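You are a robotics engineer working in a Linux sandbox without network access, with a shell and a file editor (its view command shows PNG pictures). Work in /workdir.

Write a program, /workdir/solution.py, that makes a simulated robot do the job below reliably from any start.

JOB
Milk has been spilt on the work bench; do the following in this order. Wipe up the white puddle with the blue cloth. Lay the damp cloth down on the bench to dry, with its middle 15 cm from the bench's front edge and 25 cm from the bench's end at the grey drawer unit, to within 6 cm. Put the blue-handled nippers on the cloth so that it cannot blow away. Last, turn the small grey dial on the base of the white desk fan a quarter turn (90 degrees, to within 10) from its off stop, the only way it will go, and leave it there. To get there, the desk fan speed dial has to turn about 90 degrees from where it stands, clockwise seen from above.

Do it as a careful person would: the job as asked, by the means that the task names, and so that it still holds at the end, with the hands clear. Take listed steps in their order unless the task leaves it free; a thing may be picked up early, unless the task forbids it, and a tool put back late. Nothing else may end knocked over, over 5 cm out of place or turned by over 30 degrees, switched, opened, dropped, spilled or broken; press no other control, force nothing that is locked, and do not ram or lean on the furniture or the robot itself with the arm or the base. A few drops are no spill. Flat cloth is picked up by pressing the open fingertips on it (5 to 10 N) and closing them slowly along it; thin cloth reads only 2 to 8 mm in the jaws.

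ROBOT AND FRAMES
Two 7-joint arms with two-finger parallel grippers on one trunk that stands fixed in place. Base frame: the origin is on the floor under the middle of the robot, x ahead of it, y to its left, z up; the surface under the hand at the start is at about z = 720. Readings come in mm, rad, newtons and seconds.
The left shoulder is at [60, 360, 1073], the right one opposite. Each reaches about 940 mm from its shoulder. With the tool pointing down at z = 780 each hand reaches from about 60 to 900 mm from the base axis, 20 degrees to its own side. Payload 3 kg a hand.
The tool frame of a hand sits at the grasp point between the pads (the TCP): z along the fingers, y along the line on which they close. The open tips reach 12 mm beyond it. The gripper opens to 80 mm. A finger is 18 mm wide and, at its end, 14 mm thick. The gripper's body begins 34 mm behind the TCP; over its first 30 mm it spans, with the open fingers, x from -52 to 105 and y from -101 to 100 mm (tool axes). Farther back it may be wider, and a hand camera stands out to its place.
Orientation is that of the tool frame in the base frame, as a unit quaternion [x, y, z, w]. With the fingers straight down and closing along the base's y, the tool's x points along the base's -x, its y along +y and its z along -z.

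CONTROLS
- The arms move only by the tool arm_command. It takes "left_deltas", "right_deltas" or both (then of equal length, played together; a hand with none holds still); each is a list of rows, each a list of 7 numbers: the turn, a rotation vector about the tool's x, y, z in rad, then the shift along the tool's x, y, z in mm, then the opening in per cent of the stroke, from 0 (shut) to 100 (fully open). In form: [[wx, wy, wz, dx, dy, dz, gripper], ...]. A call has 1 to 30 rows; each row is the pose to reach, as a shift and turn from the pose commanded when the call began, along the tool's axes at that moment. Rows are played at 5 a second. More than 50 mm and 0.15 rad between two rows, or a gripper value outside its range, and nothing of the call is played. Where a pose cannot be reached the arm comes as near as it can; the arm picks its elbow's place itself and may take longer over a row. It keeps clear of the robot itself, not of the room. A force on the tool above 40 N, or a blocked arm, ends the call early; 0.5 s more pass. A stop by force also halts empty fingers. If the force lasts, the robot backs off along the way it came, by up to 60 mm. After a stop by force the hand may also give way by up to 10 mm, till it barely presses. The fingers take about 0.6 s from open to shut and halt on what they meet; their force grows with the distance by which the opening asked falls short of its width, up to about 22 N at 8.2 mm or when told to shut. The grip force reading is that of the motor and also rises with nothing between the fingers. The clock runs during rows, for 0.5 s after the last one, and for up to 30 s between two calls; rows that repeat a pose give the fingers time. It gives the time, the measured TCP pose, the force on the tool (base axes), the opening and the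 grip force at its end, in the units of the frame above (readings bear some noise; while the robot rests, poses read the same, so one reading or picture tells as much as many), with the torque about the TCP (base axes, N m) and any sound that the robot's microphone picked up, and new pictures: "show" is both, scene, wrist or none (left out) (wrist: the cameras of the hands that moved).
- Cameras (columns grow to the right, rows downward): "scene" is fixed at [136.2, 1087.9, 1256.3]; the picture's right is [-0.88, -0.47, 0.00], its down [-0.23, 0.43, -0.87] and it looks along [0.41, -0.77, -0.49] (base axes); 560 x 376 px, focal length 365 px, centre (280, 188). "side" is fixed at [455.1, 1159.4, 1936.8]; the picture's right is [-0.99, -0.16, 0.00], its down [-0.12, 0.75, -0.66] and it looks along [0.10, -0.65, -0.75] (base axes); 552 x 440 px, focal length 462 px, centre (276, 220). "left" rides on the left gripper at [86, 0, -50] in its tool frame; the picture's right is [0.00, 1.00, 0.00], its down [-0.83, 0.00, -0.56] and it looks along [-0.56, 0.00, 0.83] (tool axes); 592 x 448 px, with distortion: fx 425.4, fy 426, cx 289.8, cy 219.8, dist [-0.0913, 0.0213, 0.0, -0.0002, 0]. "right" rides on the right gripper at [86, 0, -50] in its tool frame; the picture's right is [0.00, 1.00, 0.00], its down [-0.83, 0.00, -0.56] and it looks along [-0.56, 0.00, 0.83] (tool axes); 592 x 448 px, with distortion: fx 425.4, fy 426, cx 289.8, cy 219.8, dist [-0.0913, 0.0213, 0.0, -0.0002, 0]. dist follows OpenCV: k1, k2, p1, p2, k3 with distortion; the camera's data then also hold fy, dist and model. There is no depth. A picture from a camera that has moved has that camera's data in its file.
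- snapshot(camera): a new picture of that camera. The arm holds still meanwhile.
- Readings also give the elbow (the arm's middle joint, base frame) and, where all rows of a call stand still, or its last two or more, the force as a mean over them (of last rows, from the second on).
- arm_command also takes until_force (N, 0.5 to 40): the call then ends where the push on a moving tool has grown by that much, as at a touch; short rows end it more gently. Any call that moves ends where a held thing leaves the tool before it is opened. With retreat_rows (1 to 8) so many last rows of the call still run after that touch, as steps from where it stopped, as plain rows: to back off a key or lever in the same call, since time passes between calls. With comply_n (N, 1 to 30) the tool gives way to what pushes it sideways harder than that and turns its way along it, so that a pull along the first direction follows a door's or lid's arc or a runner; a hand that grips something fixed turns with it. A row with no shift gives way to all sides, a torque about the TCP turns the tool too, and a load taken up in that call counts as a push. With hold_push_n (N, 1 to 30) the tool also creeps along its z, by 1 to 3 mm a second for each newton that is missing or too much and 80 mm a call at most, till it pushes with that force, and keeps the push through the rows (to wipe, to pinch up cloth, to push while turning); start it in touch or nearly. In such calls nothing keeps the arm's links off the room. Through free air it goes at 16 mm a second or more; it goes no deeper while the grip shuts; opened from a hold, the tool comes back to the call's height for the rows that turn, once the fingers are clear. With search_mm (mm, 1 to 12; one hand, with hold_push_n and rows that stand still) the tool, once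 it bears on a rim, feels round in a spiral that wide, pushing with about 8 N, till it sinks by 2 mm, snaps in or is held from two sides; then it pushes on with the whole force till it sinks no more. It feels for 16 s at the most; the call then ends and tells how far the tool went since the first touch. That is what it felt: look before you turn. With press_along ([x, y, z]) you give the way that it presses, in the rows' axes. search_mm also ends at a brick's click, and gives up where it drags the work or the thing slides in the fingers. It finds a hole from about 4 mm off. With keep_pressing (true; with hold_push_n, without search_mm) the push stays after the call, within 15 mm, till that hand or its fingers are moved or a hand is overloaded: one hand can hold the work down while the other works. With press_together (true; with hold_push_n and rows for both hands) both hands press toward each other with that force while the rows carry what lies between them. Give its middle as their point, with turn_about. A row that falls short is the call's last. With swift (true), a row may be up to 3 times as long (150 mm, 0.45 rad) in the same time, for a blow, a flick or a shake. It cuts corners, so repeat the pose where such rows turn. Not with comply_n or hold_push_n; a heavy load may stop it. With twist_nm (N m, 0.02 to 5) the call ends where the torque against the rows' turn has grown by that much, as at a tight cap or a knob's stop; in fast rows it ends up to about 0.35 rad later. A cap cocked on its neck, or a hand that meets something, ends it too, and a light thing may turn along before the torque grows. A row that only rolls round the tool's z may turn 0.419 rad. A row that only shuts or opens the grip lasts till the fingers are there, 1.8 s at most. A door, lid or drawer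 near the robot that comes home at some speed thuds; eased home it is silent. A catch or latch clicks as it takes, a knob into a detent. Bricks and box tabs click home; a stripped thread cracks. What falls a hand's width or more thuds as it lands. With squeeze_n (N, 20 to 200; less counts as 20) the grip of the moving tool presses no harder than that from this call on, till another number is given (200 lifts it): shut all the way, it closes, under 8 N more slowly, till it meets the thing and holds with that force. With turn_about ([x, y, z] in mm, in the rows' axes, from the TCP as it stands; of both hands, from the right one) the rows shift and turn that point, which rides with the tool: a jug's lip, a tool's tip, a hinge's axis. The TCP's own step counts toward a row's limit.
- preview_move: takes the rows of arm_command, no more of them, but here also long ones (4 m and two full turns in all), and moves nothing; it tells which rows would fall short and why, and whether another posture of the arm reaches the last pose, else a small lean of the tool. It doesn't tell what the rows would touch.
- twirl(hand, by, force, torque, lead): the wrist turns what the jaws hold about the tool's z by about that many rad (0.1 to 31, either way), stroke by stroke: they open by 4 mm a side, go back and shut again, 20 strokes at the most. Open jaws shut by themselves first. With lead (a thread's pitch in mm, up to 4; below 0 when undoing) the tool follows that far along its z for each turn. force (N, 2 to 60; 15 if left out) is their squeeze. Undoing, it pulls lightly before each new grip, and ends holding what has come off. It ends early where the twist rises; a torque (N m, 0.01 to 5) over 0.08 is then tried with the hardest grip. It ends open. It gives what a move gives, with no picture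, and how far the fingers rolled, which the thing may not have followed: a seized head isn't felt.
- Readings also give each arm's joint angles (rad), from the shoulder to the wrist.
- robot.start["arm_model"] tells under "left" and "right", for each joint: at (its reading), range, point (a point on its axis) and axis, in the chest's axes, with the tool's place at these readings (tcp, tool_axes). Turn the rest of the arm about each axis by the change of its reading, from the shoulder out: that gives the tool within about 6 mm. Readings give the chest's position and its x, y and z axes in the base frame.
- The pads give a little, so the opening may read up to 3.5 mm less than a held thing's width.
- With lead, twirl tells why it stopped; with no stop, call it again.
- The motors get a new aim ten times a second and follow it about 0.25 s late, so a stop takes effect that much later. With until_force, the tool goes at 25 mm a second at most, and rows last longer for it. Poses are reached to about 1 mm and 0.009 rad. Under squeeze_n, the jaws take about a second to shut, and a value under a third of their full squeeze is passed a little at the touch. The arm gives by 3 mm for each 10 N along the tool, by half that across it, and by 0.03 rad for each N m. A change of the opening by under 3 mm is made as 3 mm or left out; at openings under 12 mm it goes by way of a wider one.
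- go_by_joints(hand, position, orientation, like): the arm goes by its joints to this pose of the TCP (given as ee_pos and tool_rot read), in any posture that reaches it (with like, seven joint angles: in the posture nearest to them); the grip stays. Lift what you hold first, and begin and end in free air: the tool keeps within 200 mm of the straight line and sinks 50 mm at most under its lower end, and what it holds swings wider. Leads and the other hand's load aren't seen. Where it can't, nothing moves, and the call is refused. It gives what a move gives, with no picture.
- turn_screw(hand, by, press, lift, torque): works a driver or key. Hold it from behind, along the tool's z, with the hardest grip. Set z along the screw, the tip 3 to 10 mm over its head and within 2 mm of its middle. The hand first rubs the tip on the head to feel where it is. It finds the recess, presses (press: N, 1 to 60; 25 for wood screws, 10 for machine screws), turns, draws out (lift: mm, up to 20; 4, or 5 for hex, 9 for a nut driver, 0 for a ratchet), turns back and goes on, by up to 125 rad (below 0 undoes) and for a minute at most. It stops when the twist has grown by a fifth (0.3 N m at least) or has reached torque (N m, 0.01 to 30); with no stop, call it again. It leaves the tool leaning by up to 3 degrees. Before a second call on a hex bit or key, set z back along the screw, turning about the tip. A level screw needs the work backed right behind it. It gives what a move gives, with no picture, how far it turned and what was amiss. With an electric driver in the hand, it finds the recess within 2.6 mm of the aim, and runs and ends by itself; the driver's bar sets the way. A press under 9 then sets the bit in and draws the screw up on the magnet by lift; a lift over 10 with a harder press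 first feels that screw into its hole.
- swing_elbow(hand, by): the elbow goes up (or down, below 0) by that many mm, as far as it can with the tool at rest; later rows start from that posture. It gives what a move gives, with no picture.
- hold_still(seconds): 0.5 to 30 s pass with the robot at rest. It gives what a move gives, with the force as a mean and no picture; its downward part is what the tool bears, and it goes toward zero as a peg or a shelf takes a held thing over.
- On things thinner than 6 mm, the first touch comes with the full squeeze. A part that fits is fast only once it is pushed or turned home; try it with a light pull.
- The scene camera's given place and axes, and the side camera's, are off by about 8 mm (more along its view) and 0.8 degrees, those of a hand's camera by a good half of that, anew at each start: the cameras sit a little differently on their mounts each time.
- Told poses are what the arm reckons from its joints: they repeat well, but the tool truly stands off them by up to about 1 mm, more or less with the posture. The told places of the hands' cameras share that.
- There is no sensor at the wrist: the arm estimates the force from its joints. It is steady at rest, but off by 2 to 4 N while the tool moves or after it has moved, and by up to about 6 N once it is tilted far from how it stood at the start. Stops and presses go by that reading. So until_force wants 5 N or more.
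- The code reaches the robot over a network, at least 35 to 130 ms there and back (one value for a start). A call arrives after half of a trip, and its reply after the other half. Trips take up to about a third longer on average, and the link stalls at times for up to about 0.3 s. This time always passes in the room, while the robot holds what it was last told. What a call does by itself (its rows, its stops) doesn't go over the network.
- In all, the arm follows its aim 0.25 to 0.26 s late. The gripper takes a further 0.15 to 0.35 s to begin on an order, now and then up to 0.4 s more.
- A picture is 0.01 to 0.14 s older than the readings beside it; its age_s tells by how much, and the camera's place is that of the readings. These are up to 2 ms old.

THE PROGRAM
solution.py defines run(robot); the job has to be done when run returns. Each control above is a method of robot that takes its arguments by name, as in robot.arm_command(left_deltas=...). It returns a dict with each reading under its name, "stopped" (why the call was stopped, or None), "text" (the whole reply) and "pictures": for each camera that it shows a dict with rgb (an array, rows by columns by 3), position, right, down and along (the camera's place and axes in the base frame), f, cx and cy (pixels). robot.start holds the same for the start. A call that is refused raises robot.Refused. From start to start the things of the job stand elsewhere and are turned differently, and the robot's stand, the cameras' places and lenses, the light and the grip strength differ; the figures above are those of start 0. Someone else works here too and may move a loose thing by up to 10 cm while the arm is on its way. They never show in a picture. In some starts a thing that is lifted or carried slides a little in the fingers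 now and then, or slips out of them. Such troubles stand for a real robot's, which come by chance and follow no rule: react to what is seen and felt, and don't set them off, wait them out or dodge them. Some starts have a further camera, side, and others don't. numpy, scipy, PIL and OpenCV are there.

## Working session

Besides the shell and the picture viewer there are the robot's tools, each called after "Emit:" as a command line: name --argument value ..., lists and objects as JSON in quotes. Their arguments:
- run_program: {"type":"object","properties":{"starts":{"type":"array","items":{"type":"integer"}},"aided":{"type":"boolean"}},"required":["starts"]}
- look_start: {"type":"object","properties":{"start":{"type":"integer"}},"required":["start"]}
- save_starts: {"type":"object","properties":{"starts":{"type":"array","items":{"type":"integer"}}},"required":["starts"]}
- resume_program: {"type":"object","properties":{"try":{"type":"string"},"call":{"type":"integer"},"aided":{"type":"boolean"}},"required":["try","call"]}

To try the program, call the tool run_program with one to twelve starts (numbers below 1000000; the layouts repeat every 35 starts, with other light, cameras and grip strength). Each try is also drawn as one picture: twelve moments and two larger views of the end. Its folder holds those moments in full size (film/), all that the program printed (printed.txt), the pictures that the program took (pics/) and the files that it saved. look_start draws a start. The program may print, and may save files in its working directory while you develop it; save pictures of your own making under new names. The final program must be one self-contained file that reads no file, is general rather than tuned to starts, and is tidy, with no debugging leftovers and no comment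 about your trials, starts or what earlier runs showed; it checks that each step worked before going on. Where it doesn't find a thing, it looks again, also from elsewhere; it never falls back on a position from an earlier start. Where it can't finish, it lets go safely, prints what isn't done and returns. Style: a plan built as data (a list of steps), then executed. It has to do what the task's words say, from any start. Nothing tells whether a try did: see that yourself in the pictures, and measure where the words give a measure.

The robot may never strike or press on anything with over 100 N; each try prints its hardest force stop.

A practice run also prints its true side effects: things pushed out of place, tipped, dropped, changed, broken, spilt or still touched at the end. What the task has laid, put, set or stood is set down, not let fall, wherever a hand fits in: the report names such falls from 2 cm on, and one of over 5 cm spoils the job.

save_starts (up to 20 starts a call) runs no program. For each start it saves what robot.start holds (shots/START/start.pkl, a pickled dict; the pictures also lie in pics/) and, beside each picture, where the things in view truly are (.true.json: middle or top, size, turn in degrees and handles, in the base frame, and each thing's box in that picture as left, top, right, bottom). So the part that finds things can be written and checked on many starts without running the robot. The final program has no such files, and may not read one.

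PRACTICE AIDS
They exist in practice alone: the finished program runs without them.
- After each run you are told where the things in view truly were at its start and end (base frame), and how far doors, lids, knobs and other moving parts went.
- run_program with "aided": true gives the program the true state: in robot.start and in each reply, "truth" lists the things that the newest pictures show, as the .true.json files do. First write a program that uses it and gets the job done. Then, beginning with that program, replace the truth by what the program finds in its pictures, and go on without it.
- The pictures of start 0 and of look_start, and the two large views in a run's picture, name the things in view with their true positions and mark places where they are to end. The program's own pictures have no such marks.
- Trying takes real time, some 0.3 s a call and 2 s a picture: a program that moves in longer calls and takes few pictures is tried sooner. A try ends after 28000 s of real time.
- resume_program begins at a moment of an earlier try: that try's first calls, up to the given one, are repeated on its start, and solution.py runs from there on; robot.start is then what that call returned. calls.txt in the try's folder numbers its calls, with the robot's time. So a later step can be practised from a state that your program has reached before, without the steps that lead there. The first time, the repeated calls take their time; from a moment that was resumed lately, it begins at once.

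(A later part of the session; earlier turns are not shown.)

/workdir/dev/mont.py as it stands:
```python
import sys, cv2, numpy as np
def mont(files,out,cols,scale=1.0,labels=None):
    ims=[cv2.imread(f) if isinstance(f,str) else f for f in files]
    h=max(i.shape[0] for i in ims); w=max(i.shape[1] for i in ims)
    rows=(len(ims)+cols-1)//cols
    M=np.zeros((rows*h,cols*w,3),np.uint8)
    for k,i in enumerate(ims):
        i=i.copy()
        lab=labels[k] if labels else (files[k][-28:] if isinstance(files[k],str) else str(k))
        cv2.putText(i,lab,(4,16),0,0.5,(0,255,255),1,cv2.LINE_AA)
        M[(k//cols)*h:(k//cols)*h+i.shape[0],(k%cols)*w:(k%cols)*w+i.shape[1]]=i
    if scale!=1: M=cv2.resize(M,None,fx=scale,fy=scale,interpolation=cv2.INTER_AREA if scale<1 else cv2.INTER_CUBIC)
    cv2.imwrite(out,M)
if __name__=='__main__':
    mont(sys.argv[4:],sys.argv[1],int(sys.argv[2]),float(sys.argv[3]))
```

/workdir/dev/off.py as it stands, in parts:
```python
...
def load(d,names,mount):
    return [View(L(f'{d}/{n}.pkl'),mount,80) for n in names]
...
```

```bash
cd /workdir && cat src/f_job.py src/g_plan.py; cat dev/build.sh dev/sub.py dev/off.py
```

```text
# ---------------------------------------------------------------- what is known

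class Job:
    """The two arms, and the latest sighting of each thing."""

    def __init__(self, robot):
        readings = dict(robot.start)
        self.arms = {name: Arm(robot, readings, name) for name in ("left", "right")}
        self.busy = None
        self.bench = self.fan = self.room = self.puddle = self.cloth = self.nippers = None
        self.mark_at_off = self.dial_turned = None

    def use(self, name):
        """One arm works at a time; the other waits out of its way."""
        if self.busy != name:
            self.arms["left" if name == "right" else "right"].rest()
            self.busy = name
        return self.arms[name]

    def look_at(self, spot):
        def effort(name):
            return norm(spot - SHOULDER[name]) - 200 * (name == self.busy)
        return self.use(min(self.arms, key=effort)).look_at(spot)

    def seek(self, what, find, look, expected, lookouts):
        """Look where a thing is expected, then along the bench, till it is seen whole."""
        for spot in [expected] * (expected is not None) + [self.bench.place(*place) for place in lookouts]:
            for _ in range(2):
                found = find(look(spot))
                if found is None:
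                    break
                if found.whole:
                    return found
                spot = found.middle
        raise Failure(f"cannot find the {what}")

    def see_cloth(self, expected=None):
        if expected is None and self.cloth is not None:
            expected = self.cloth.middle
        self.cloth = self.seek("cloth", find_cloth, self.look_at, expected,
                               [(250, 650), (200, 450), (200, 200), (250, 900)])
        return self.cloth

    def see_puddle(self):
        def largest(view):
            return next(iter(find_milk(view, self.bench, 1500)), None)
        self.puddle = self.seek("puddle", largest, self.look_at, None, [(180, 450), (180, 200), (180, 700), (180, 900)])

    def see_nippers(self, expected=None):
        if expected is None and self.nippers is not None:
            expected = self.nippers.middle
        self.nippers = self.seek("nippers", find_nippers, self.use("right").look_at, expected,
                                 [(260, 200), (260, 420), (420, 150), (100, 120), (120, 400), (300, 600)])
        self.room.leave_out(self.nippers)
        return self.nippers

    def drying_place(self):
        return self.bench.place(*DRYING_PLACE)


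def survey(job):
    """Find the bench's corner, tune the right hand's camera on the wood, and map what stands on the bench."""
    arm = job.use("right")
    for spot in ((400, -350), (330, -480), (400, -200), (500, -450)):
        overview = arm.view_from(spot, 530, 0, 0)
        bench = find_bench(overview)
        if bench:
            break
    else:
        raise Failure("cannot find the bench's corner")
    views = [arm.view_from(bench.place(*place), height, bench.heading + yaw, pitch) for place, height, yaw, pitch in
             [((300, 430), 330, -55, 35), ((190, -10), 330, 45, 38), ((250, 250), 420, 0, 30), ((170, 250), 420, 0, 30)]]
    calibrate([overview, *views], bench.place(300, 250))
    job.bench = find_bench(overview) or bench
    job.fan = find_fan(views, job.bench.place(450, 250))
    if job.fan is None:
        raise Failure("cannot find the fan")
    job.room = Room(find_clutter(*views[-2:], job.bench), job.bench, job.fan)
    job.see_puddle()
    job.see_cloth()


def is_surveyed(job):
    return job.cloth is not None


# ---------------------------------------------------------------- the cloth

PULL_INSET = 22.0    # how far inside the cloth's leading side the fingertips press
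CROSSING = 260.0     # how far a hand may go over to the other arm's side


def plan_pull(job, start, end, side, squared):
    """The arm and its first and last pose for a pull with the fingers spread along the leading side."""
    def own_side(name):
        return min(spot[1] * job.arms[name].side for spot in (start, end))

    names = [name for name in sorted(job.arms, key=own_side, reverse=True) if own_side(name) > -CROSSING]
    for name, lean in product(names, (0, -15, -28)):
        arm = job.use(name)
        arm.withdraw()
        yaw = arm.yaw_for(side, [start, end], 180)
        outward = np.cos(np.radians(yaw - bearing(end - arm.shoulder)))
        if lean == 0 and outward > 0.5 and norm(end - arm.shoulder) < 400:
            continue
        first, last = pose_at(start, TOP + 16, yaw, lean), pose_at(end, TOP + 16, yaw + squared - side, lean)
        if arm.reaches([*arm.way_over(first), last]):
            return arm, first, last
    raise Failure("cannot reach the cloth")


def slide_cloth(job, target, pace=10.0):
    """Press the open fingertips on the cloth near its leading side, and draw it along so that it stays flat."""
    cloth = job.cloth
    side = cloth.side_facing(bearing(target - cloth.middle))
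    squared = quarter_turned(job.bench.heading, side)
    lead = cloth.span(unit(side))[1] - cloth.middle @ unit(side) - PULL_INSET
    start, end = cloth.middle + lead * unit(side), target + lead * unit(squared)
    arm, first, last = plan_pull(job, start, end, side, squared)
    arm.go(*arm.way_over(raised(first, 34)))
    view = arm.view()
    under, ahead = (view.colours_at(start + turned(lattice([along], np.arange(-30, 31, 6)), side), TOP + 5)
                    for along in (4, PULL_INSET + 18))
    if (under.seen & ~under.blue).mean() > 0.3 or ahead.blue.mean() > 0.5:
        raise Failure("the cloth has moved")
    arm.go(raised(first, 14), step=10)
    if arm.touch_down(TOP + 24) > TOP + 34:
        raise Failure("something lies on the cloth")
    for pose in between([first, last], 30 * pace, 90):
        arm.go(pose_at(pose, arm.pose[2], *pose[3:]), step=pace + 0.5, turn=3,
               hold_push_n=6, press_along=(-arm.axes[2]).tolist())
    if norm(job.see_cloth(target).middle - target) > 35:
        raise Failure("the cloth did not follow")


def wipe(job):
    """Line the cloth up with the puddle, draw it slowly over the milk, and draw it back to bare the spot."""
    bench = job.bench
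    lane, spill = bench.measure(job.puddle.middle)
    away = np.sign(spill - DRYING_PLACE[1])
    offset, along = bench.measure(job.see_cloth().middle) - [lane, 0]
    if abs(offset) > 15:
        slide_cloth(job, bench.place(lane, along))
    if abs(along - spill + 20 * away) > 20:
        slide_cloth(job, bench.place(lane, spill - 20 * away), pace=6)
    slide_cloth(job, bench.place(lane, spill + 185 * away), pace=8)


def milk_is_gone(job):
    view = job.look_at(job.puddle.middle)
    place = view.colours_at(job.puddle.points, TOP + 1)
    remains = [patch for patch in find_milk(view, job.bench, 80) if norm(patch.middle - job.puddle.middle) < 110]
    return place.wood.mean() > 0.9 and not remains


def lay_cloth(job):
    slide_cloth(job, job.drying_place())


def cloth_is_laid(job):
    return norm(job.see_cloth().middle - job.drying_place()) < 25


# ---------------------------------------------------------------- the nippers

Grasp = namedtuple("Grasp", "pose opening held")
HOLDS = ((38, 46, 0), (25, 38, 3), (52, 50, 6), (-8, 28, 20))    # distance from the rivet, width there, drawback
HOVER = 80.0
LOW_CARRIES = ((10, 28), (10, 40), (4, 28), (4, 40))             # room to spare, and height over the bench
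HIGH_CARRIES = ((4, 80),)


def grasps(job, arm, target):
    """The ways to take the nippers from above that leave the hand clear of everything, best first."""
    nippers, ranked = job.nippers, []
    for (along, width, drawback), skew, flip, lean in product(HOLDS, (0, 12, -12, 24, -24, 35, -35), (0, 180), (0, -20, 20)):
        spot = nippers.station(along)
        yaw = arm.yaw_for(nippers.heading + skew + flip, [spot, target])
        twist = max(abs(yaw - bearing(place - arm.shoulder) - WRIST_MIDDLE[arm.name]) for place in (spot, target))
        slant = np.radians(abs(skew))
        opening = min(80.0, width / np.cos(slant) + 18 * np.tan(slant) + 20)
        pose = pose_at(spot, TOP + TIP + 2 + abs(lean) / 8, yaw, lean)
        room = job.room.clearance([pose], hand_shape(opening))
        if room > 4 and twist < 160 and job.bench.measure(spot).min() > 5:
            cost = drawback + 0.3 * abs(skew) + abs(lean) + twist / 20 - 2 * min(room, 14)
            held = Nippers(spot - along * unit(nippers.heading + skew), nippers.heading + skew)
            ranked.append((cost, Grasp(pose, opening, held)))
    return [grasp for _, grasp in sorted(ranked, key=lambda entry: entry[0])]


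def carry_route(job, grasp, target, carries):
    """The lowest and shortest clear way from a grasp to over a target, as poses; None if there is none."""
    start = grasp.pose[:2]
    end = target + start - grasp.held.middle
    shape, load = hand_shape(grasp.opening), grasp.held.body() - start
    detours = [(start + end) / 2] + [start + far * unit(angle) for far in (50, 110) for angle in range(0, 360, 30)]
    detours.sort(key=lambda spot: norm(spot - start) + norm(spot - end))
    for margin, lift in carries:
        in_the_way = spatial.cKDTree(job.room.taller_than(lift - 8)[:, :2])
        for detour in detours:
            route = [pose_at(spot, grasp.pose[2] + lift, *grasp.pose[3:]) for spot in (start, detour, end)]
            path = between(route, 12, 90)
            if in_the_way.query([pose[:2] + load for pose in path])[0].min() > margin \
                    and all(job.room.clearance([pose], shape) > margin for pose in route[:1] + path):
                return route
    return None


def plan_carry(job, arm, target):
    for carries, grasp in product((LOW_CARRIES, HIGH_CARRIES), grasps(job, arm, target)[:30]):
        route = carry_route(job, grasp, target, carries)
        approach = arm.way_over(grasp.pose)
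        if route and job.room.clearance(between(approach[:2], 25, 90), hand_shape(80)) > 4 \
                and arm.reaches([*approach, *route, raised(route[-1], grasp.pose[2] - route[-1][2])]):
            return grasp, route
    raise Failure("no clear way to take the nippers")


def move_nippers(job, target):
    """Take the nippers from above, carry them low, and set them down with their middle on a target."""
    arm = job.use("right")
    grasp, route = plan_carry(job, arm, target)
    arm.opening = grasp.opening
    arm.go(*arm.way_over(raised(grasp.pose, HOVER)))
    view = arm.view()
    in_sight = view.colours_at(job.nippers.body(), TOP + 7).seen.mean() > 0.7
    seen = find_nippers(view, job.nippers.middle) if in_sight else job.nippers
    if seen is None or norm(seen.middle - job.nippers.middle) > 8 or abs(wrap(seen.heading - job.nippers.heading)) > 8:
        raise Failure("the nippers have moved")
    arm.go(raised(grasp.pose, 18) + [*(seen.middle - job.nippers.middle), 0, 0, 0], step=15)
    if arm.touch_down(grasp.pose[2] + 5) > grasp.pose[2] + 6:
        raise Failure("the fingers did not get down beside the nippers")
    arm.go(raised(arm.pose, 2))
    arm.set_opening(0, pace=12, wait=4)
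    try:
        if arm.gap < 10:
            raise Failure("the fingers missed the nippers")
        arm.go(route[0], step=10)
        arm.go(*route[1:], raised(route[-1], grasp.pose[2] + 22 - route[-1][2]), step=15)
    finally:
        set_down(arm, grasp)
        job.nippers = Nippers(grasp.held.rivet + (arm.pose - grasp.pose)[:2], grasp.held.heading)
    arm.withdraw()


def set_down(arm, grasp):
    """Lower what the fingers still hold till it rests, then let go of it slowly."""
    if arm.gap > 6:
        arm.touch_down(grasp.pose[2] + 10)
        arm.follow([raised(arm.pose, 1.5)])
        arm.set_opening(min(arm.gap + 30, grasp.opening), pace=3.1)


def cloth_lane(job):
    """Points that the cloth will pass over on its way to the puddle and on to the drying place."""
    bench = job.bench
    corner = bench.place(bench.measure(job.puddle.middle)[0], bench.measure(job.cloth.middle)[1])
    stops = [pose_at(spot, TOP, 0) for spot in (job.cloth.middle, corner, job.puddle.middle, job.drying_place())]
    half = np.sqrt(job.cloth.area) / 2
    square = turned(lattice(*[np.linspace(-half, half, 15)] * 2), bench.heading)
    return spatial.cKDTree(np.concatenate([stop[:2] + square for stop in stops[:1] + between(stops, 40, 90)]))


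def lane_is_clear(job):
    return cloth_lane(job).query(job.see_nippers().body())[0].min() > 18


def park_nippers(job):
    """Put the nippers on the roomiest spot beside the cloth's lane."""
    places = lattice(np.arange(40, 460, 10), np.arange(40, 560, 10))
    spots = job.bench.place(*places.T)
    clutter, tall = job.room.clutter, job.room.taller_than(35)
    reach = np.linalg.norm(spots - SHOULDER["right"], axis=1)
    margins = [cloth_lane(job).query(spots)[0] - 85, places.min(1) - 75, reach - 330, 680 - reach,
               spatial.cKDTree(clutter[:, :2]).query(spots)[0] - 65, spatial.cKDTree(tall[:, :2]).query(spots)[0] - 90]
    merit = np.minimum(np.min(margins, axis=0), 20) - 0.1 * np.linalg.norm(spots - job.drying_place(), axis=1)
    move_nippers(job, spots[merit.argmax()])


def weigh_down_cloth(job):
    if norm(job.cloth.middle - job.drying_place()) > 35:
        lay_cloth(job)
    else:
        move_nippers(job, job.cloth.middle)


def nippers_hold_cloth(job):
    cloth, nippers = job.see_cloth(), job.see_nippers()
    return norm(cloth.middle - job.drying_place()) < 35 and cloth.depth_of(nippers.body()) > 5


# ---------------------------------------------------------------- the dial

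DIAL_LEAN = 46.0       # lets the hand pass under the cage with its camera off the bench
DIAL_OPENING = 56.0
STROKE = 31.0          # how far the hand can turn under the cage
WAY_OUT = ((4, 4, DIAL_LEAN), (55, 14, 41), (110, 60, 38), (200, 160, 42))    # back from the dial, up, lean


def dial_pose(fan, yaw, back=4.0, up=0.0, lean=DIAL_LEAN):
    return pose_at(fan.dial - back * unit(yaw), Fan.KNOB + 3 + up, yaw, lean)


def dial_is_turned(job):
    """Look at the dial's mark, and tell how far it has turned since the first look."""
    arm, fan = job.use("right"), job.fan
    views = [arm.view_from(fan.dial - far * unit(fan.heading + yaw), height, fan.heading + yaw, pitch)
             for far, height, yaw, pitch in ((215, 210, 25, 48), (215, 230, 0, 45))]
    fan.dial, mark = fit_dial(views, fan.dial)
    if job.mark_at_off is None:
        job.mark_at_off = mark
        if abs(wrap(mark - fan.heading)) < 15:
            fan.heading = mark
    job.dial_turned = wrap(job.mark_at_off - mark, DIAL_TURN)
    print(f"The dial stands at {job.dial_turned:.0f} degrees.")
    return abs(job.dial_turned - DIAL_TURN) < 5


def plan_reach(job, arm):
    """The direction and the posture in which the arm has the most room to reach in and turn."""
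    fan, plans = job.fan, []
    for slant in (0, 7, -7, 14, -14):
        yaw = fan.heading + slant
        poses = [dial_pose(fan, yaw + turn) for turn in (0, STROKE / 2, -STROKE / 2, 0)]
        path = between(poses + [dial_pose(fan, yaw, *place) for place in WAY_OUT], 25, 6)
        for roll in np.arange(-1.0, 0.5, 0.15):
            rough = np.array([np.radians(bearing(fan.dial - arm.shoulder)), 1.05, 0, 1.65, 0, -0.35, roll])
            joints = arm.linkage.moved(rough, poses[0], moving=6, rounds=12)
            room, joints = arm.linkage.rehearse(joints, path, job.room.taller_than(20))
            plans.append((min(room, 45) - abs(slant), yaw, joints))
    return max(plans, key=lambda plan: plan[0])[1:]


def turn_dial(job):
    """Reach in under the cage and turn the knob in short strokes, opening the fingers between them."""
    arm, fan = job.use("right"), job.fan
    missing = DIAL_TURN - job.dial_turned
    strokes = int(np.ceil(abs(missing) / STROKE))
    yaw, posture = plan_reach(job, arm)
    first, last = (dial_pose(fan, yaw + share * missing / strokes) for share in (0.5, -0.5))
    way_out = [dial_pose(fan, yaw, *place) for place in WAY_OUT]
    arm.opening = DIAL_OPENING
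    arm.go(pose_at(way_out[-1], way_out[-1][2], yaw, 10))
    arm.take_posture(way_out[-1], posture)
    path = between([arm.pose, *way_out[::-1], first, last], 25, 6)
    if arm.linkage.rehearse(arm.reading("joint angles"), path, job.room.taller_than(20))[0] < 5:
        raise Failure("no room for the wrist")
    arm.way_out = way_out[1:]
    arm.go(*way_out[:0:-1], step=20)
    arm.go(way_out[0], step=8, until_force=8)
    arm.way_out = way_out
    for _ in range(strokes):
        arm.go(first, turn=4)
        try:
            arm.set_opening(20, pace=8, wait=3)
            if not 26 < arm.gap < 36:
                raise Failure("the fingers missed the dial")
            arm.go(last, turn=3)
        finally:
            arm.set_opening(DIAL_OPENING)
    arm.withdraw()


# ---------------------------------------------------------------- the plan

Step = namedtuple("Step", "name is_done action tries")

PLAN = [
    Step("look over the bench", is_surveyed, survey, 3),
    Step("clear the cloth's way to the puddle", lane_is_clear, park_nippers, 6),
    Step("wipe up the milk", milk_is_gone, wipe, 5),
    Step("clear the cloth's way to the drying place", lane_is_clear, park_nippers, 6),
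    Step("lay the cloth out to dry", cloth_is_laid, lay_cloth, 5),
    Step("put the nippers on the cloth", nippers_hold_cloth, weigh_down_cloth, 7),
    Step("turn the fan's dial", dial_is_turned, turn_dial, 4),
    Step("see that the nippers still hold the cloth", nippers_hold_cloth, weigh_down_cloth, 3),
]


def carry_out(job, step, errors):
    """Look, and act till the step is seen to be done or its tries are used up."""
    for tries_left in range(step.tries, -1, -1):
        try:
            if step.is_done(job):
                return True
            if tries_left:
                step.action(job)
        except errors as error:
            print(f"{step.name}: {error}")
    return False


def run(robot):
    job = Job(robot)
    errors = (Failure, robot.Refused)
    for number, step in enumerate(PLAN):
        if not carry_out(job, step, errors):
            print("Not done:", "; ".join(step.name for step in PLAN[number:]))
            break
    else:
        print("All done.")
    for arm in job.arms.values():
        try:
            arm.rest()
        except errors as error:
            print(f"The {arm.name} hand could not go back: {error}")
#!/bin/bash
cd /workdir; cat src/[a-z]_*.py > solution.py
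[ "$1" = final ] || cat dev/spy.py >> solution.py
python3 -c "import ast;ast.parse(open('solution.py').read())" && wc -l solution.py
def sub(path, old, new):
    path='/workdir/src/'+path
    s=open(path).read(); assert s.count(old)==1,(path,old,s.count(old)); open(path,'w').write(s.replace(old,new))
def between(path, first, stop, new):
    path='/workdir/src/'+path
    s=open(path).read(); a=s.index(first); b=s.index(stop,a) if stop else len(s); open(path,'w').write(s[:a]+new+s[b:])
import sys,glob,json,pickle,os
sys.path.insert(0,'/workdir/dev')
for _f in sorted(glob.glob('/workdir/src/[a-z]_*.py')): exec(compile(open(_f).read(),_f,'exec'))
from mont import mont
L=lambda f:pickle.load(open(f,'rb'))
def layout(s):
    T=json.load(open(f'/workdir/shots/{s%35}/pics/000_scene.true.json'))['things']
    top=[t for t in T if t['name'].startswith('bare')][0]['top']
    return np.array([top[0]-120,top[1]-580]), [t for t in T if t['name']=='blue end nippers'][0]
def load(d,names,mount):
    return [View(L(f'{d}/{n}.pkl'),mount,80) for n in names]
def runs(pat): return [(d,int(d.split('start')[1])) for d in sorted(glob.glob('/workdir/runs/'+pat+'_*'))]
def rgbmap(view,middle,reach,cell,z,yaw=0):
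    st=np.arange(-reach,reach+cell/2,cell); xy=turned(np.stack(np.meshgrid(st,st,indexing='ij'),-1),yaw)+middle
    return cv2.remap(np.ascontiguousarray(view.picture['rgb'][:,:,::-1]),view.project(at_height(xy,z)),None,cv2.INTER_CUBIC)
def mount_of(s):
    m=Mount(); m.cast,m.shift,m.tilt=L('/workdir/dev/mounts.pkl')[s]; return m
def snaps(d,who=None):
    log=L(f'/workdir/runs/{d}/log.pkl')['log']; out=[]; gap={'left':80,'right':80}
    for e in log:
        for h in gap: gap[h]=e['rep'].get(h+'_finger_gap',gap[h])
        if e['call']=='snapshot': c=e['kw']['camera']; out.append(dict(n=e['n'],cam=c,pic=e['rep']['pictures'][c],who=e['who'],gap=gap[c],truth=e['rep'].get('truth')))
    return [o for o in out if who is None or who in o['who']]
def surveyed(d):
    S=snaps(d); m=Mount(); V=[View(o['pic'],m,80) for o in S[:5]]
    b=find_bench(V[0]); calibrate(V,b.place(300,250)); return m,find_bench(V[0]),V
def crop(v,p,half,zoom):
    c=v.project(p); im=cv2.getRectSubPix(np.ascontiguousarray(v.picture['rgb'][:,:,::-1]),(2*half,2*half),tuple(map(float,c)))
    return cv2.resize(im,None,fx=zoom,fy=zoom,interpolation=cv2.INTER_CUBIC)
```

```bash
cd /workdir && ls runs | tail -30; ls runs/019_start106 runs/019_start106/pics | head -80; cat runs/019_start106/printed.txt; cat dev/trace.py; cat dev/table.py; python3 dev/table.py
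```

```text
012_start0
012_start12
013_start39
013_start45
013_start60
014_start39
014_start45
014_start60
015_start10
015_start12
015_start25
016_start25
017_start113
017_start123
017_start130
017_start133
018_start114
018_start119
018_start120
018_start136
018_start137
018_start138
019_start106
019_start109
019_start112
019_start121
019_start127
019_start129
019_start134
019_start135
runs/019_start106:
calls.txt
film
film.png
log.pkl
pics
printed.txt
solution.py

runs/019_start106/pics:
000_left.json
000_left.png
000_right.json
000_right.png
000_scene.json
000_scene.png
000_side.json
000_side.png
003_right.json
003_right.png
006_right.json
006_right.png
008_right.json
008_right.png
011_right.json
011_right.png
013_right.json
013_right.png
016_right.json
016_right.png
020_left.json
020_left.png
024_right.json
024_right.png
026_right.json
026_right.png
030_left.json
030_left.png
034_left.json
034_left.png
042_left.json
042_left.png
046_left.json
046_left.png
056_left.json
056_left.png
060_left.json
060_left.png
069_left.json
069_left.png
071_left.json
071_left.png
075_right.json
075_right.png
079_left.json
079_left.png
085_right.json
085_right.png
095_right.json
095_right.png
098_right.json
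098_right.png
100_right.json
100_right.png
103_right.json
103_right.png
106_right.json
106_right.png
122_right.json
122_right.png
124_right.json
124_right.png
126_right.json
126_right.png
128_right.json
128_right.png
155_right.json
155_right.png
157_right.json
157_right.png
  ! 95 ['play', 'set_opening', 'set_down', 'move_nippers', 'weigh_down_cloth'] heard: thud
The dial stands at 0 degrees.
The dial stands at 93 degrees.
All done.
import sys,pickle,numpy as np
from scipy.spatial.transform import Rotation as R
d=sys.argv[1]; a,b=(int(sys.argv[2]),int(sys.argv[3])) if len(sys.argv)>2 else (0,999)
for e in pickle.load(open(f'/workdir/runs/{d}/log.pkl','rb'))['log']:
    if not a<=e['n']<=b: continue
    r=e['rep']; who='<'.join([w for w in e['who'] if w not in('play','follow','go','carry_out','run')][:3])
    if e['call'] in('snapshot',): print(e['n'],'snap',e['kw']['camera'],who); continue
    if e['call']=='preview_move': print(e['n'],'preview',r['text'][:130]); continue
    h=e['kw'].get('hand') or ('left' if 'left_deltas' in e['kw'] else 'right')
    M=R.from_quat(r[h+'_tool_rot']).as_matrix(); yaw=np.degrees(np.arctan2(M[1,1],M[0,1]))-90
    lean=np.degrees(np.arcsin(M[0,2]*np.cos(np.radians(yaw))+M[1,2]*np.sin(np.radians(yaw))))
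    print(e['n'],'%.0fs'%r['time'],h[0],e['call'][:2],np.round(r[h+'_ee_pos']).astype(int).tolist(),'%.0f/%.0f'%((yaw+180)%360-180,lean),'g%.0f'%r[h+'_finger_gap'],np.round(r[h+'_joint angles'],1).tolist(),who,(r['stopped'] or '')[:14])
import pickle, json, numpy as np
for s in range(40):
    d=pickle.load(open(f'shots/{s}/start.pkl','rb'))
    T=json.load(open(f'shots/{s}/pics/000_scene.true.json'))['things']
    g=lambda n:[t for t in T if t['name']==n]
    c=g('microfibre cloth')[0]; b=g('bare front of the bench')[0]; n=g('blue end nippers')[0]; di=g('desk fan speed dial')[0]
    cs=np.array(c['own_corners']); yaw=np.degrees(np.arctan2(*(cs[1]-cs[0])[[1,0]]))
    print(s,'cloth',c['centre'],'%.0f'%yaw,'| bench',b['top'],b['yaw'],b['size'],'| nip',n['centre'],n['yaw'],'| dial',di['centre'],di['now'],'| L',d['left_ee_pos'],'R',d['right_ee_pos'],list(d['pictures']), d['pictures']['scene']['position'], d['chest position'])
0 cloth [553.0, 248.0, 723.0] -91 | bench [375.0, 130.0, 720.0] -90.0 [1100.0, 240.0] | nip [492.0, -310.0, 725.0] 165.0 | dial [835.0, -300.0, 767.0] 0.0 | L [630.5, 145.6, 1094.2] R [529.4, -306.5, 1018.7] ['scene', 'right', 'left', 'side'] [ 136.2 1087.9 1256.3] [0.0, 0.0, 1073.0]
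1 cloth [553.0, 248.0, 723.0] -91 | bench [375.0, 130.0, 720.0] -90.0 [1100.0, 240.0] | nip [565.0, -101.0, 725.0] 91.0 | dial [835.0, -300.0, 767.0] 0.0 | L [563.1, 217.0, 1085.4] R [509.3, -223.6, 1036.4] ['scene', 'right', 'left', 'side'] [ 807.4 -841.  1342.5] [-0.0, 0.0, 1072.9]
2 cloth [503.0, 198.0, 723.0] -91 | bench [325.0, 80.0, 720.0] -90.0 [1100.0, 240.0] | nip [480.0, -263.0, 725.0] -86.0 | dial [785.0, -350.0, 767.0] 0.0 | L [555.3, 97.6, 1016.3] R [539.2, -386.8, 1032.4] ['scene', 'right', 'left', 'side'] [ 238.8 -971.8 1089.4] [0.0, -0.1, 1072.9]
3 cloth [552.0, 248.0, 723.0] -91 | bench [375.0, 130.0, 720.0] -90.0 [1100.0, 240.0] | nip [413.0, -256.0, 725.0] -165.0 | dial [835.0, -300.0, 767.0] 0.0 | L [599.7, 144.4, 1088.4] R [543.2, -359.2, 1099.8] ['scene', 'right', 'left', 'side'] [ 148.5 1070.1 1326. ] [0.1, -0.1, 1073.2]
4 cloth [552.0, 298.0, 723.0] -91 | bench [375.0, 180.0, 720.0] -90.0 [1100.0, 240.0] | nip [556.0, -74.0, 725.0] 17.0 | dial [835.0, -250.0, 767.0] 0.0 | L [581.3, 207.2, 1078.3] R [484.3, -273.1, 1101.7] ['scene', 'right', 'left', 'side'] [   5.6 1113.6 1122.3] [0.1, -0.0, 1073.1]
5 cloth [552.0, 248.0, 723.0] -91 | bench [375.0, 130.0, 720.0] -90.0 [1100.0, 240.0] | nip [490.0, -274.0, 725.0] -130.0 | dial [835.0, -300.0, 767.0] 0.0 | L [536.3, 190.3, 1057.4] R [498.3, -363.3, 1091.3] ['scene', 'right', 'left', 'side'] [  71.9 1022.9 1350.8] [-0.1, -0.0, 1073.0]
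6 cloth [503.0, 248.0, 723.0] -91 | bench [325.0, 130.0, 720.0] -90.0 [1100.0, 240.0] | nip [356.0, -253.0, 725.0] 135.0 | dial [785.0, -300.0, 767.0] 0.0 | L [597.5, 172.7, 1041.7] R [581.9, -307.5, 1035.2] ['scene', 'right', 'left', 'side'] [ 844.  1065.6 1371.9] [0.0, -0.1, 1073.1]
7 cloth [553.0, 298.0, 723.0] -91 | bench [375.0, 180.0, 720.0] -90.0 [1100.0, 240.0] | nip [538.0, -4.0, 726.0] -99.0 | dial [835.0, -250.0, 767.0] 0.0 | L [609.2, 233.7, 1095.3] R [505.3, -208.3, 1109.7] ['scene', 'right', 'left', 'side'] [ 189.1 -815.5 1213.3] [-0.2, 0.0, 1072.6]
8 cloth [502.0, 198.0, 723.0] -91 | bench [325.0, 80.0, 720.0] -90.0 [1100.0, 240.0] | nip [346.0, -178.0, 725.0] 15.0 | dial [785.0, -350.0, 767.0] 0.0 | L [332.4, 49.2, 1124.5] R [451.0, -331.5, 1039.4] ['scene', 'right', 'left', 'side'] [ 730.2 1379.2 1512.4] [0.1, 0.1, 1073.2]
9 cloth [503.0, 298.0, 723.0] -91 | bench [325.0, 180.0, 720.0] -90.0 [1100.0, 240.0] | nip [627.0, -274.0, 725.0] -86.0 | dial [785.0, -250.0, 767.0] 0.0 | L [564.7, 135.4, 1035.1] R [641.7, -271.0, 1083.8] ['scene', 'right', 'left', 'side'] [ 113.  1164.6 1217.7] [-0.2, 0.0, 1073.0]
10 cloth [503.0, 398.0, 723.0] -91 | bench [325.0, 280.0, 720.0] -90.0 [1100.0, 240.0] | nip [638.0, -149.0, 725.0] 93.0 | dial [785.0, -150.0, 767.0] 0.0 | L [477.9, 223.1, 1110.4] R [546.0, -195.1, 1061.7] ['scene', 'right', 'left', 'side'] [ 399.6 -774.8 1203.1] [-0.1, 0.1, 1073.1]
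11 cloth [552.0, 198.0, 723.0] -91 | bench [375.0, 80.0, 720.0] -90.0 [1100.0, 240.0] | nip [435.0, -195.0, 725.0] -177.0 | dial [835.0, -350.0, 767.0] 0.0 | L [519.7, 155.9, 1055.6] R [433.3, -346.0, 1099.0] ['scene', 'right', 'left', 'side'] [ 286.9 -949.6 1196.2] [-0.0, -0.2, 1072.9]
12 cloth [503.0, 248.0, 723.0] -91 | bench [325.0, 130.0, 720.0] -90.0 [1100.0, 240.0] | nip [639.0, -288.0, 725.0] -22.0 | dial [785.0, -300.0, 767.0] 0.0 | L [519.8, 172.9, 1084.3] R [450.7, -307.9, 1122.0] ['scene', 'right', 'left', 'side'] [ 404.8 -935.1 1162.2] [0.2, -0.1, 1073.1]
13 cloth [552.0, 198.0, 723.0] -91 | bench [375.0, 80.0, 720.0] -90.0 [1100.0, 240.0] | nip [480.0, -400.0, 725.0] 87.0 | dial [835.0, -350.0, 767.0] 0.0 | L [334.6, 30.4, 1114.0] R [516.6, -440.8, 1099.4] ['scene', 'right', 'left', 'side'] [ 866.7 1444.5 1249.3] [-0.1, 0.1, 1072.8]
14 cloth [502.0, 198.0, 723.0] -91 | bench [325.0, 80.0, 720.0] -90.0 [1100.0, 240.0] | nip [669.0, -345.0, 725.0] 147.0 | dial [785.0, -350.0, 767.0] 0.0 | L [408.3, 42.4, 1056.1] R [423.2, -365.5, 1115.1] ['scene', 'right', 'left', 'side'] [ 248.5 -915.7 1307.5] [-0.1, 0.0, 1073.2]
15 cloth [503.0, 248.0, 723.0] -91 | bench [325.0, 130.0, 720.0] -90.0 [1100.0, 240.0] | nip [667.0, -306.0, 725.0] 69.0 | dial [785.0, -300.0, 767.0] 0.0 | L [501.1, 141.4, 1078.9] R [507.6, -273.6, 1086.5] ['scene', 'right', 'left', 'side'] [ 121.6 -878.5 1134.5] [0.1, -0.0, 1073.1]
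16 cloth [503.0, 198.0, 723.0] -91 | bench [325.0, 80.0, 720.0] -90.0 [1100.0, 240.0] | nip [444.0, -462.0, 725.0] -87.0 | dial [785.0, -350.0, 767.0] 0.0 | L [627.5, 106.0, 1040.4] R [438.6, -324.4, 1099.6] ['scene', 'right', 'left', 'side'] [ 678.5 1835.3 1422.2] [0.1, 0.1, 1072.9]
17 cloth [503.0, 198.0, 723.0] -91 | bench [325.0, 80.0, 720.0] -90.0 [1100.0, 240.0] | nip [453.0, -395.0, 725.0] 139.0 | dial [785.0, -350.0, 767.0] 0.0 | L [405.2, 64.2, 1075.2] R [531.7, -428.9, 1094.5] ['scene', 'right', 'left', 'side'] [ 802.  1373.4 1471. ] [-0.1, 0.2, 1073.2]
18 cloth [553.0, 248.0, 723.0] -91 | bench [375.0, 130.0, 720.0] -90.0 [1100.0, 240.0] | nip [340.0, -184.0, 725.0] -119.0 | dial [835.0, -300.0, 767.0] 0.0 | L [593.7, 127.5, 1056.5] R [492.2, -314.5, 1089.5] ['scene', 'right', 'left', 'side'] [ 296.8 -892.9 1205.9] [0.1, 0.1, 1072.9]
19 cloth [503.0, 248.0, 723.0] -91 | bench [325.0, 130.0, 720.0] -90.0 [1100.0, 240.0] | nip [486.0, -263.0, 725.0] -96.0 | dial [785.0, -300.0, 767.0] 0.0 | L [562.4, 177.9, 1044.5] R [451.9, -248.7, 1049.1] ['scene', 'right', 'left', 'side'] [ 377.7 -936.  1145.8] [-0.1, 0.1, 1073.0]
20 cloth [553.0, 298.0, 723.0] -91 | bench [375.0, 180.0, 720.0] -90.0 [1100.0, 240.0] | nip [631.0, -200.0, 725.0] 168.0 | dial [835.0, -250.0, 767.0] 0.0 | L [557.9, 139.9, 1078.4] R [480.2, -271.5, 1054.9] ['scene', 'right', 'left', 'side'] [ 360.  -884.8 1099.7] [0.2, 0.2, 1073.0]
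21 cloth [503.0, 248.0, 723.0] -91 | bench [325.0, 130.0, 720.0] -90.0 [1100.0, 240.0] | nip [387.0, -119.0, 725.0] -5.0 | dial [785.0, -300.0, 767.0] 0.0 | L [606.0, 146.4, 1048.1] R [506.4, -271.2, 1108.4] ['scene', 'right', 'left', 'side'] [ 797.9 1133.5 1236.5] [-0.1, -0.1, 1073.0]
22 cloth [553.0, 298.0, 723.0] -91 | bench [375.0, 180.0, 720.0] -90.0 [1100.0, 240.0] | nip [529.0, -18.0, 726.0] -99.0 | dial [835.0, -250.0, 767.0] 0.0 | L [533.3, 173.9, 1024.4] R [478.4, -239.3, 1021.5] ['scene', 'right', 'left', 'side'] [ -70.2 1068.4 1109.8] [-0.0, 0.1, 1073.1]
23 cloth [552.0, 198.0, 723.0] -91 | bench [375.0, 80.0, 720.0] -90.0 [1100.0, 240.0] | nip [537.0, -237.0, 725.0] -36.0 | dial [835.0, -350.0, 767.0] 0.0 | L [514.8, 159.6, 1066.1] R [511.9, -334.6, 1086.7] ['scene', 'right', 'left', 'side'] [  86.6 -852.2 1275. ] [0.1, 0.0, 1073.1]
24 cloth [553.0, 248.0, 723.0] -91 | bench [375.0, 130.0, 720.0] -90.0 [1100.0, 240.0] | nip [504.0, -102.0, 725.0] -76.0 | dial [835.0, -300.0, 767.0] 0.0 | L [655.1, 202.6, 1033.9] R [593.4, -361.2, 1031.3] ['scene', 'right', 'left', 'side'] [ -32.8  951.5 1365.8] [0.0, 0.1, 1072.8]
25 cloth [502.0, 98.0, 723.0] -91 | bench [325.0, -20.0, 720.0] -90.0 [1100.0, 240.0] | nip [355.0, -392.0, 725.0] -106.0 | dial [785.0, -450.0, 767.0] 0.0 | L [556.4, 22.5, 1073.3] R [402.0, -397.8, 1092.2] ['scene', 'right', 'left', 'side'] [  32.3 -964.1 1234.2] [-0.0, 0.1, 1072.9]
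26 cloth [553.0, 248.0, 723.0] -91 | bench [375.0, 130.0, 720.0] -90.0 [1100.0, 240.0] | nip [551.0, -231.0, 725.0] 21.0 | dial [835.0, -300.0, 767.0] 0.0 | L [601.5, 233.8, 1094.2] R [501.6, -298.7, 1055.3] ['scene', 'right', 'left', 'side'] [  28.2 1068.  1158.3] [0.1, -0.0, 1072.9]
27 cloth [503.0, 248.0, 723.0] -91 | bench [325.0, 130.0, 720.0] -90.0 [1100.0, 240.0] | nip [380.0, -149.0, 725.0] 48.0 | dial [785.0, -300.0, 767.0] 0.0 | L [569.8, 158.1, 1125.4] R [593.9, -282.9, 1015.9] ['scene', 'right', 'left', 'side'] [ 386.  -947.5 1084. ] [0.0, -0.1, 1073.0]
28 cloth [552.0, 148.0, 723.0] -91 | bench [375.0, 30.0, 720.0] -90.0 [1100.0, 240.0] | nip [388.0, -375.0, 725.0] 68.0 | dial [835.0, -400.0, 767.0] 0.0 | L [483.5, 40.4, 1026.1] R [399.4, -372.4, 1016.7] ['scene', 'right', 'left', 'side'] [  26.6  979.  1108.5] [-0.1, -0.1, 1073.0]
29 cloth [503.0, 298.0, 723.0] -91 | bench [325.0, 180.0, 720.0] -90.0 [1100.0, 240.0] | nip [455.0, -37.0, 725.0] -152.0 | dial [785.0, -250.0, 767.0] 0.0 | L [594.3, 221.9, 1111.7] R [641.8, -225.3, 1106.6] ['scene', 'right', 'left', 'side'] [ 417.3 -863.6 1246.7] [0.1, 0.2, 1073.0]
30 cloth [553.0, 198.0, 723.0] -91 | bench [375.0, 80.0, 720.0] -90.0 [1100.0, 240.0] | nip [518.0, -127.0, 726.0] -175.0 | dial [835.0, -350.0, 767.0] 0.0 | L [541.7, 158.7, 1071.6] R [467.1, -310.7, 1041.2] ['scene', 'right', 'left', 'side'] [ 747.  1131.9 1148. ] [-0.1, 0.1, 1072.8]
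31 cloth [553.0, 248.0, 723.0] -91 | bench [375.0, 130.0, 720.0] -90.0 [1100.0, 240.0] | nip [698.0, -369.0, 725.0] 25.0 | dial [835.0, -300.0, 767.0] 0.0 | L [517.4, 93.6, 1108.1] R [565.2, -391.4, 1044.9] ['scene', 'right', 'left', 'side'] [  91.1 -805.2 1273.1] [0.1, 0.1, 1073.2]
32 cloth [553.0, 248.0, 723.0] -91 | bench [375.0, 130.0, 720.0] -90.0 [1100.0, 240.0] | nip [720.0, -356.0, 725.0] -60.0 | dial [835.0, -300.0, 767.0] 0.0 | L [537.0, 171.1, 1123.6] R [583.3, -357.2, 1030.8] ['scene', 'right', 'left', 'side'] [  23.2 -819.8 1088.4] [-0.1, 0.0, 1073.1]
33 cloth [553.0, 148.0, 723.0] -91 | bench [375.0, 30.0, 720.0] -90.0 [1100.0, 240.0] | nip [728.0, -381.0, 725.0] -72.0 | dial [835.0, -400.0, 767.0] 0.0 | L [408.6, 44.1, 1102.8] R [409.7, -316.5, 1065.1] ['scene', 'right', 'left', 'side'] [ 101.4 1008.2 1140.1] [-0.2, -0.0, 1073.0]
34 cloth [553.0, 248.0, 723.0] -91 | bench [375.0, 130.0, 720.0] -90.0 [1100.0, 240.0] | nip [474.0, -328.0, 725.0] 79.0 | dial [835.0, -300.0, 767.0] 0.0 | L [509.4, 139.1, 1092.3] R [533.7, -273.6, 1098.0] ['scene', 'right', 'left', 'side'] [  99.8 1097.3 1183.5] [0.2, 0.2, 1073.0]
35 cloth [553.0, 248.0, 723.0] -91 | bench [375.0, 130.0, 720.0] -90.0 [1100.0, 240.0] | nip [492.0, -310.0, 725.0] 165.0 | dial [835.0, -300.0, 767.0] 0.0 | L [557.9, 183.0, 1080.5] R [472.8, -318.1, 1076.9] ['scene', 'right', 'left', 'side'] [ 158.3 1069.5 1336.5] [0.1, 0.2, 1073.1]
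36 cloth [552.0, 248.0, 723.0] -91 | bench [375.0, 130.0, 720.0] -90.0 [1100.0, 240.0] | nip [565.0, -101.0, 725.0] 91.0 | dial [835.0, -300.0, 767.0] 0.0 | L [550.6, 227.0, 1111.4] R [602.5, -288.9, 1015.3] ['scene', 'right', 'left', 'side'] [  39.2 -754.6 1330.2] [-0.1, -0.0, 1073.1]
37 cloth [503.0, 198.0, 723.0] -91 | bench [325.0, 80.0, 720.0] -90.0 [1100.0, 240.0] | nip [480.0, -263.0, 725.0] -86.0 | dial [785.0, -350.0, 767.0] 0.0 | L [510.6, 124.7, 1036.0] R [534.4, -436.6, 1033.6] ['scene', 'right', 'left', 'side'] [ 769.  1117.9 1131.4] [-0.1, 0.2, 1072.9]
38 cloth [553.0, 248.0, 723.0] -91 | bench [375.0, 130.0, 720.0] -90.0 [1100.0, 240.0] | nip [413.0, -256.0, 725.0] -165.0 | dial [835.0, -300.0, 767.0] 0.0 | L [493.1, 167.1, 1109.8] R [543.0, -336.9, 1023.2] ['scene', 'right', 'left', 'side'] [ 791.5 1168.3 1165.5] [-0.1, 0.0, 1073.1]
39 cloth [553.0, 298.0, 723.0] -91 | bench [375.0, 180.0, 720.0] -90.0 [1100.0, 240.0] | nip [556.0, -75.0, 725.0] 17.0 | dial [835.0, -250.0, 767.0] 0.0 | L [532.7, 260.1, 1024.5] R [525.1, -197.2, 1110.3] ['scene', 'right', 'left', 'side'] [ 278.2 -846.7 1197.8] [-0.1, 0.0, 1073.1]
```

```bash
cd /workdir && python3 dev/trace.py 019_start106 72 106; cat runs/019_start106/calls.txt | sed -n 80,100p | cut -c1-200; python3 - <<'E'
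import cv2,numpy as np
ims=[cv2.imread(f'/workdir/runs/019_start106/pics/{n}_right.png') for n in ('075','085','095','098')]
cv2.imwrite('/tmp/a.png',np.vstack([np.hstack(ims[:2]),np.hstack(ims[2:])]))
E
```

```text
72 138s r ar [400, -280, 736] 90/-0 g80 [0.2, 0.4, -0.0, 2.8, -0.4, -0.0, -1.0] slide_cloth<lay_cloth 
73 140s r ar [400, -280, 773] 90/-0 g80 [0.0, 0.3, 0.1, 2.8, -0.4, 0.1, -1.1] withdraw<view_from<look_at 
74 142s r ar [400, -280, 980] 90/-0 g80 [-0.1, -0.5, 0.3, 2.8, 0.2, 0.8, -1.5] withdraw<view_from<look_at 
75 144s r ar [376, -210, 1049] 25/-15 g80 [-0.3, -0.5, 0.7, 2.5, 0.3, 1.4, -0.3] view_from<look_at<look_at 
76 snap right view<view_from<look_at
77 146s r go [377, -210, 1049] 25/-15 g80 [0.4, -0.4, 0.0, 2.5, 0.0, 1.3, -0.0] take_posture<untwist<look_at 
78 147s r ar [375, -209, 1049] 26/-15 g80 [0.4, -0.4, 0.0, 2.5, 0.0, 1.3, -0.0] view_from<look_at<look_at 
79 snap right view<view_from<look_at
80 148s r ar [376, -210, 1050] 25/-15 g80 [0.4, -0.4, 0.0, 2.5, 0.0, 1.3, -0.0] view_from<look_at<look_at 
81 snap right view<view_from<look_at
82 149s r ar [477, -149, 1064] 27/-4 g80 [0.4, -0.2, 0.0, 2.3, 0.0, 1.1, -0.0] view_from<look_at<seek 
83 snap right view<view_from<look_at
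84 preview every row is in reach
85 155s r ar [573, -108, 815] 119/-0 g80 [0.6, 0.5, -0.1, 2.1, 0.1, 0.5, -1.7] move_nippers<weigh_down_cloth 
86 snap right view<move_nippers<weigh_down_cloth
87 157s r ar [570, -111, 752] 119/-0 g80 [0.5, 0.6, -0.1, 2.1, 0.1, 0.4, -1.7] move_nippers<weigh_down_cloth 
88 160s r ar [570, -111, 733] 119/0 g80 [0.5, 0.7, -0.1, 2.1, 0.1, 0.4, -1.7] touch_down<move_nippers<weigh_down_cloth stopped in row
89 161s r ar [570, -111, 735] 119/-0 g80 [0.5, 0.7, -0.1, 2.1, 0.1, 0.4, -1.7] move_nippers<weigh_down_cloth 
90 164s r ar [570, -111, 734] 119/-0 g16 [0.5, 0.7, -0.1, 2.1, 0.1, 0.4, -1.7] set_opening<move_nippers<weigh_down_cloth 
91 165s r ar [572, -108, 762] 119/-0 g16 [0.5, 0.6, -0.1, 2.1, 0.1, 0.4, -1.7] move_nippers<weigh_down_cloth 
92 169s r ar [405, -203, 757] 119/0 g16 [0.4, 0.3, -0.0, 2.7, 0.1, 0.1, -1.7] move_nippers<weigh_down_cloth 
93 172s r ar [406, -203, 738] 119/0 g16 [0.4, 0.4, 0.0, 2.7, 0.1, 0.0, -1.7] touch_down<set_down<move_nippers stopped in row
94 172s r ar [405, -204, 738] 119/0 g16 [0.4, 0.4, 0.0, 2.7, 0.1, 0.0, -1.7] set_down<move_nippers<weigh_down_cloth 
95 176s r ar [405, -203, 739] 119/0 g46 [0.4, 0.4, 0.0, 2.7, 0.1, 0.0, -1.7] set_opening<set_down<move_nippers 
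96 177s r ar [404, -203, 779] 119/0 g46 [0.4, 0.3, -0.0, 2.8, 0.0, 0.1, -1.7] withdraw<move_nippers<weigh_down_cloth 
97 179s r ar [404, -203, 980] 119/0 g80 [0.5, -0.4, -0.0, 2.7, -0.0, 0.8, -1.6] withdraw<move_nippers<weigh_down_cloth 
98 182s r ar [376, -208, 1050] 25/-15 g80 [0.2, -0.4, 0.2, 2.5, 0.1, 1.3, -0.1] view_from<look_at<look_at 
99 snap right view<view_from<look_at
100 183s r ar [376, -209, 1049] 26/-15 g80 [0.2, -0.4, 0.2, 2.5, 0.1, 1.3, -0.1] view_from<look_at<seek 
101 snap right view<view_from<look_at
102 186s r ar [732, -356, 902] 28/14 g80 [-0.1, 0.5, 0.1, 1.9, 0.1, 0.5, -0.6] view_from<dial_is_turned 
103 snap right view<view_from<dial_is_turned
104 188s r ar [716, -307, 918] 3/11 g80 [0.2, 0.4, -0.1, 2.0, 0.0, 0.6, 0.0] view_from<dial_is_turned 
105 snap right view<view_from<dial_is_turned
106 192s r ar [637, -323, 932] 7/10 g56 [0.1, 0.2, -0.1, 2.2, 0.0, 0.5, -0.1] turn_dial 
80 148.0 s arm_command
81 148.1 s snapshot
82 149.4 s arm_command
83 149.5 s snapshot
84 150.0 s preview_move
85 155.4 s arm_command
86 155.5 s snapshot
87 157.3 s arm_command
88 159.7 s arm_command
89 160.6 s arm_command
90 164.0 s arm_command
91 165.4 s arm_command
92 169.1 s arm_command
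93 171.5 s arm_command
94 172.4 s arm_command
95 175.6 s arm_command
96 176.8 s arm_command
97 178.7 s arm_command
98 182.1 s arm_command
99 182.2 s snapshot
100 183.1 s arm_command
```

View /tmp/a.png

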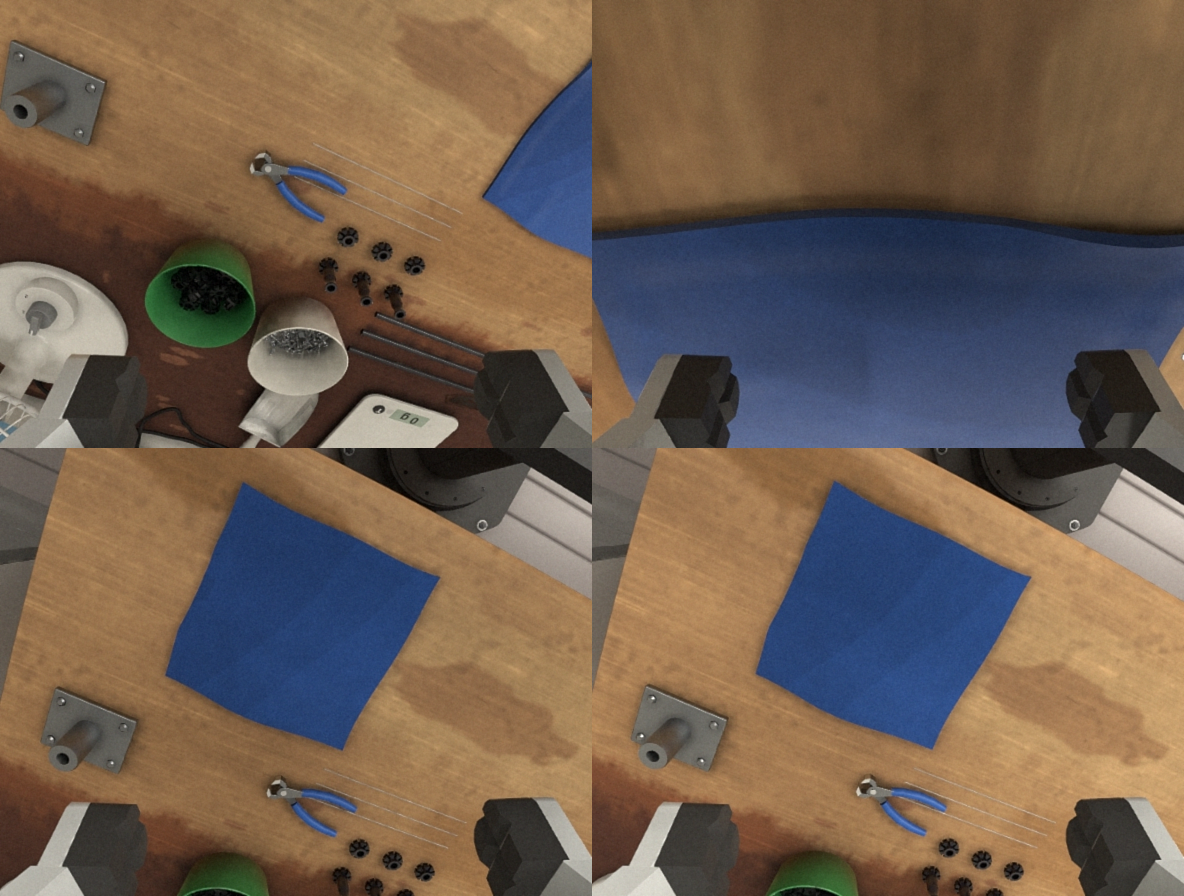

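```bash
cd /workdir && python3 - <<'E'
import cv2,numpy as np
ims=[cv2.imread(f'/workdir/runs/019_start106/pics/{n}_right.png') for n in ('103','106','122','157')]
cv2.imwrite('/tmp/a.png',np.vstack([np.hstack(ims[:2]),np.hstack(ims[2:])]))
E
python3 - <<'E'
import json
T=json.load(open('/workdir/shots/1/pics/000_scene.true.json'))['things']
for t in T:
    print({k:v for k,v in t.items() if k in('name','centre','top','size','yaw')})
E
```

```text
{'name': 'microfibre cloth', 'centre': [553.0, 248.0, 723.0]}
{'name': 'bare front of the bench', 'top': [375.0, 130.0, 720.0], 'size': [1100.0, 240.0], 'yaw': -90.0}
{'name': 'blue end nippers', 'centre': [565.0, -101.0, 725.0], 'size': [100.0, 29.0, 10.0], 'yaw': 91.0}
{'name': 'desk fan speed dial', 'centre': [835.0, -300.0, 767.0]}
{'name': 'spare end of the long tie wire', 'centre': [527.0, -96.0, 720.0]}
{'name': 'handle of the blue end nippers', 'centre': [584.0, -100.0, 725.0]}
{'name': 'spare end of the long tie wire', 'centre': [527.0, -79.0, 720.0]}
{'name': 'spare end of the long tie wire', 'centre': [527.0, -61.0, 720.0], 'size': [18.0, 1.0, 1.0], 'yaw': -89.0}
{'name': 'spare end of the long tie wire', 'centre': [547.0, -61.0, 720.0], 'size': [18.0, 1.0, 1.0], 'yaw': -89.0}
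{'name': 'desk fan vanes', 'centre': [863.0, -300.0, 985.0]}
{'name': 'green tub', 'centre': [720.0, -140.0, 753.0], 'size': [116.0, 113.0, 65.0], 'yaw': -90.0}
{'name': 'single notch', 'centre': [605.0, -20.0, 726.0], 'size': [24.0, 24.0, 13.0], 'yaw': -60.0}
{'name': 'single runner', 'centre': [650.0, 70.0, 742.0], 'size': [22.0, 22.0, 44.0], 'yaw': -90.0}
{'name': 'single runner', 'centre': [650.0, -20.0, 742.0], 'size': [22.0, 22.0, 44.0], 'yaw': -50.0}
{'name': 'single notch', 'centre': [605.0, 70.0, 726.0], 'size': [24.0, 24.0, 13.0], 'yaw': -90.0}
{'name': 'spare end of the long tie wire', 'centre': [565.0, 71.0, 720.0]}
```

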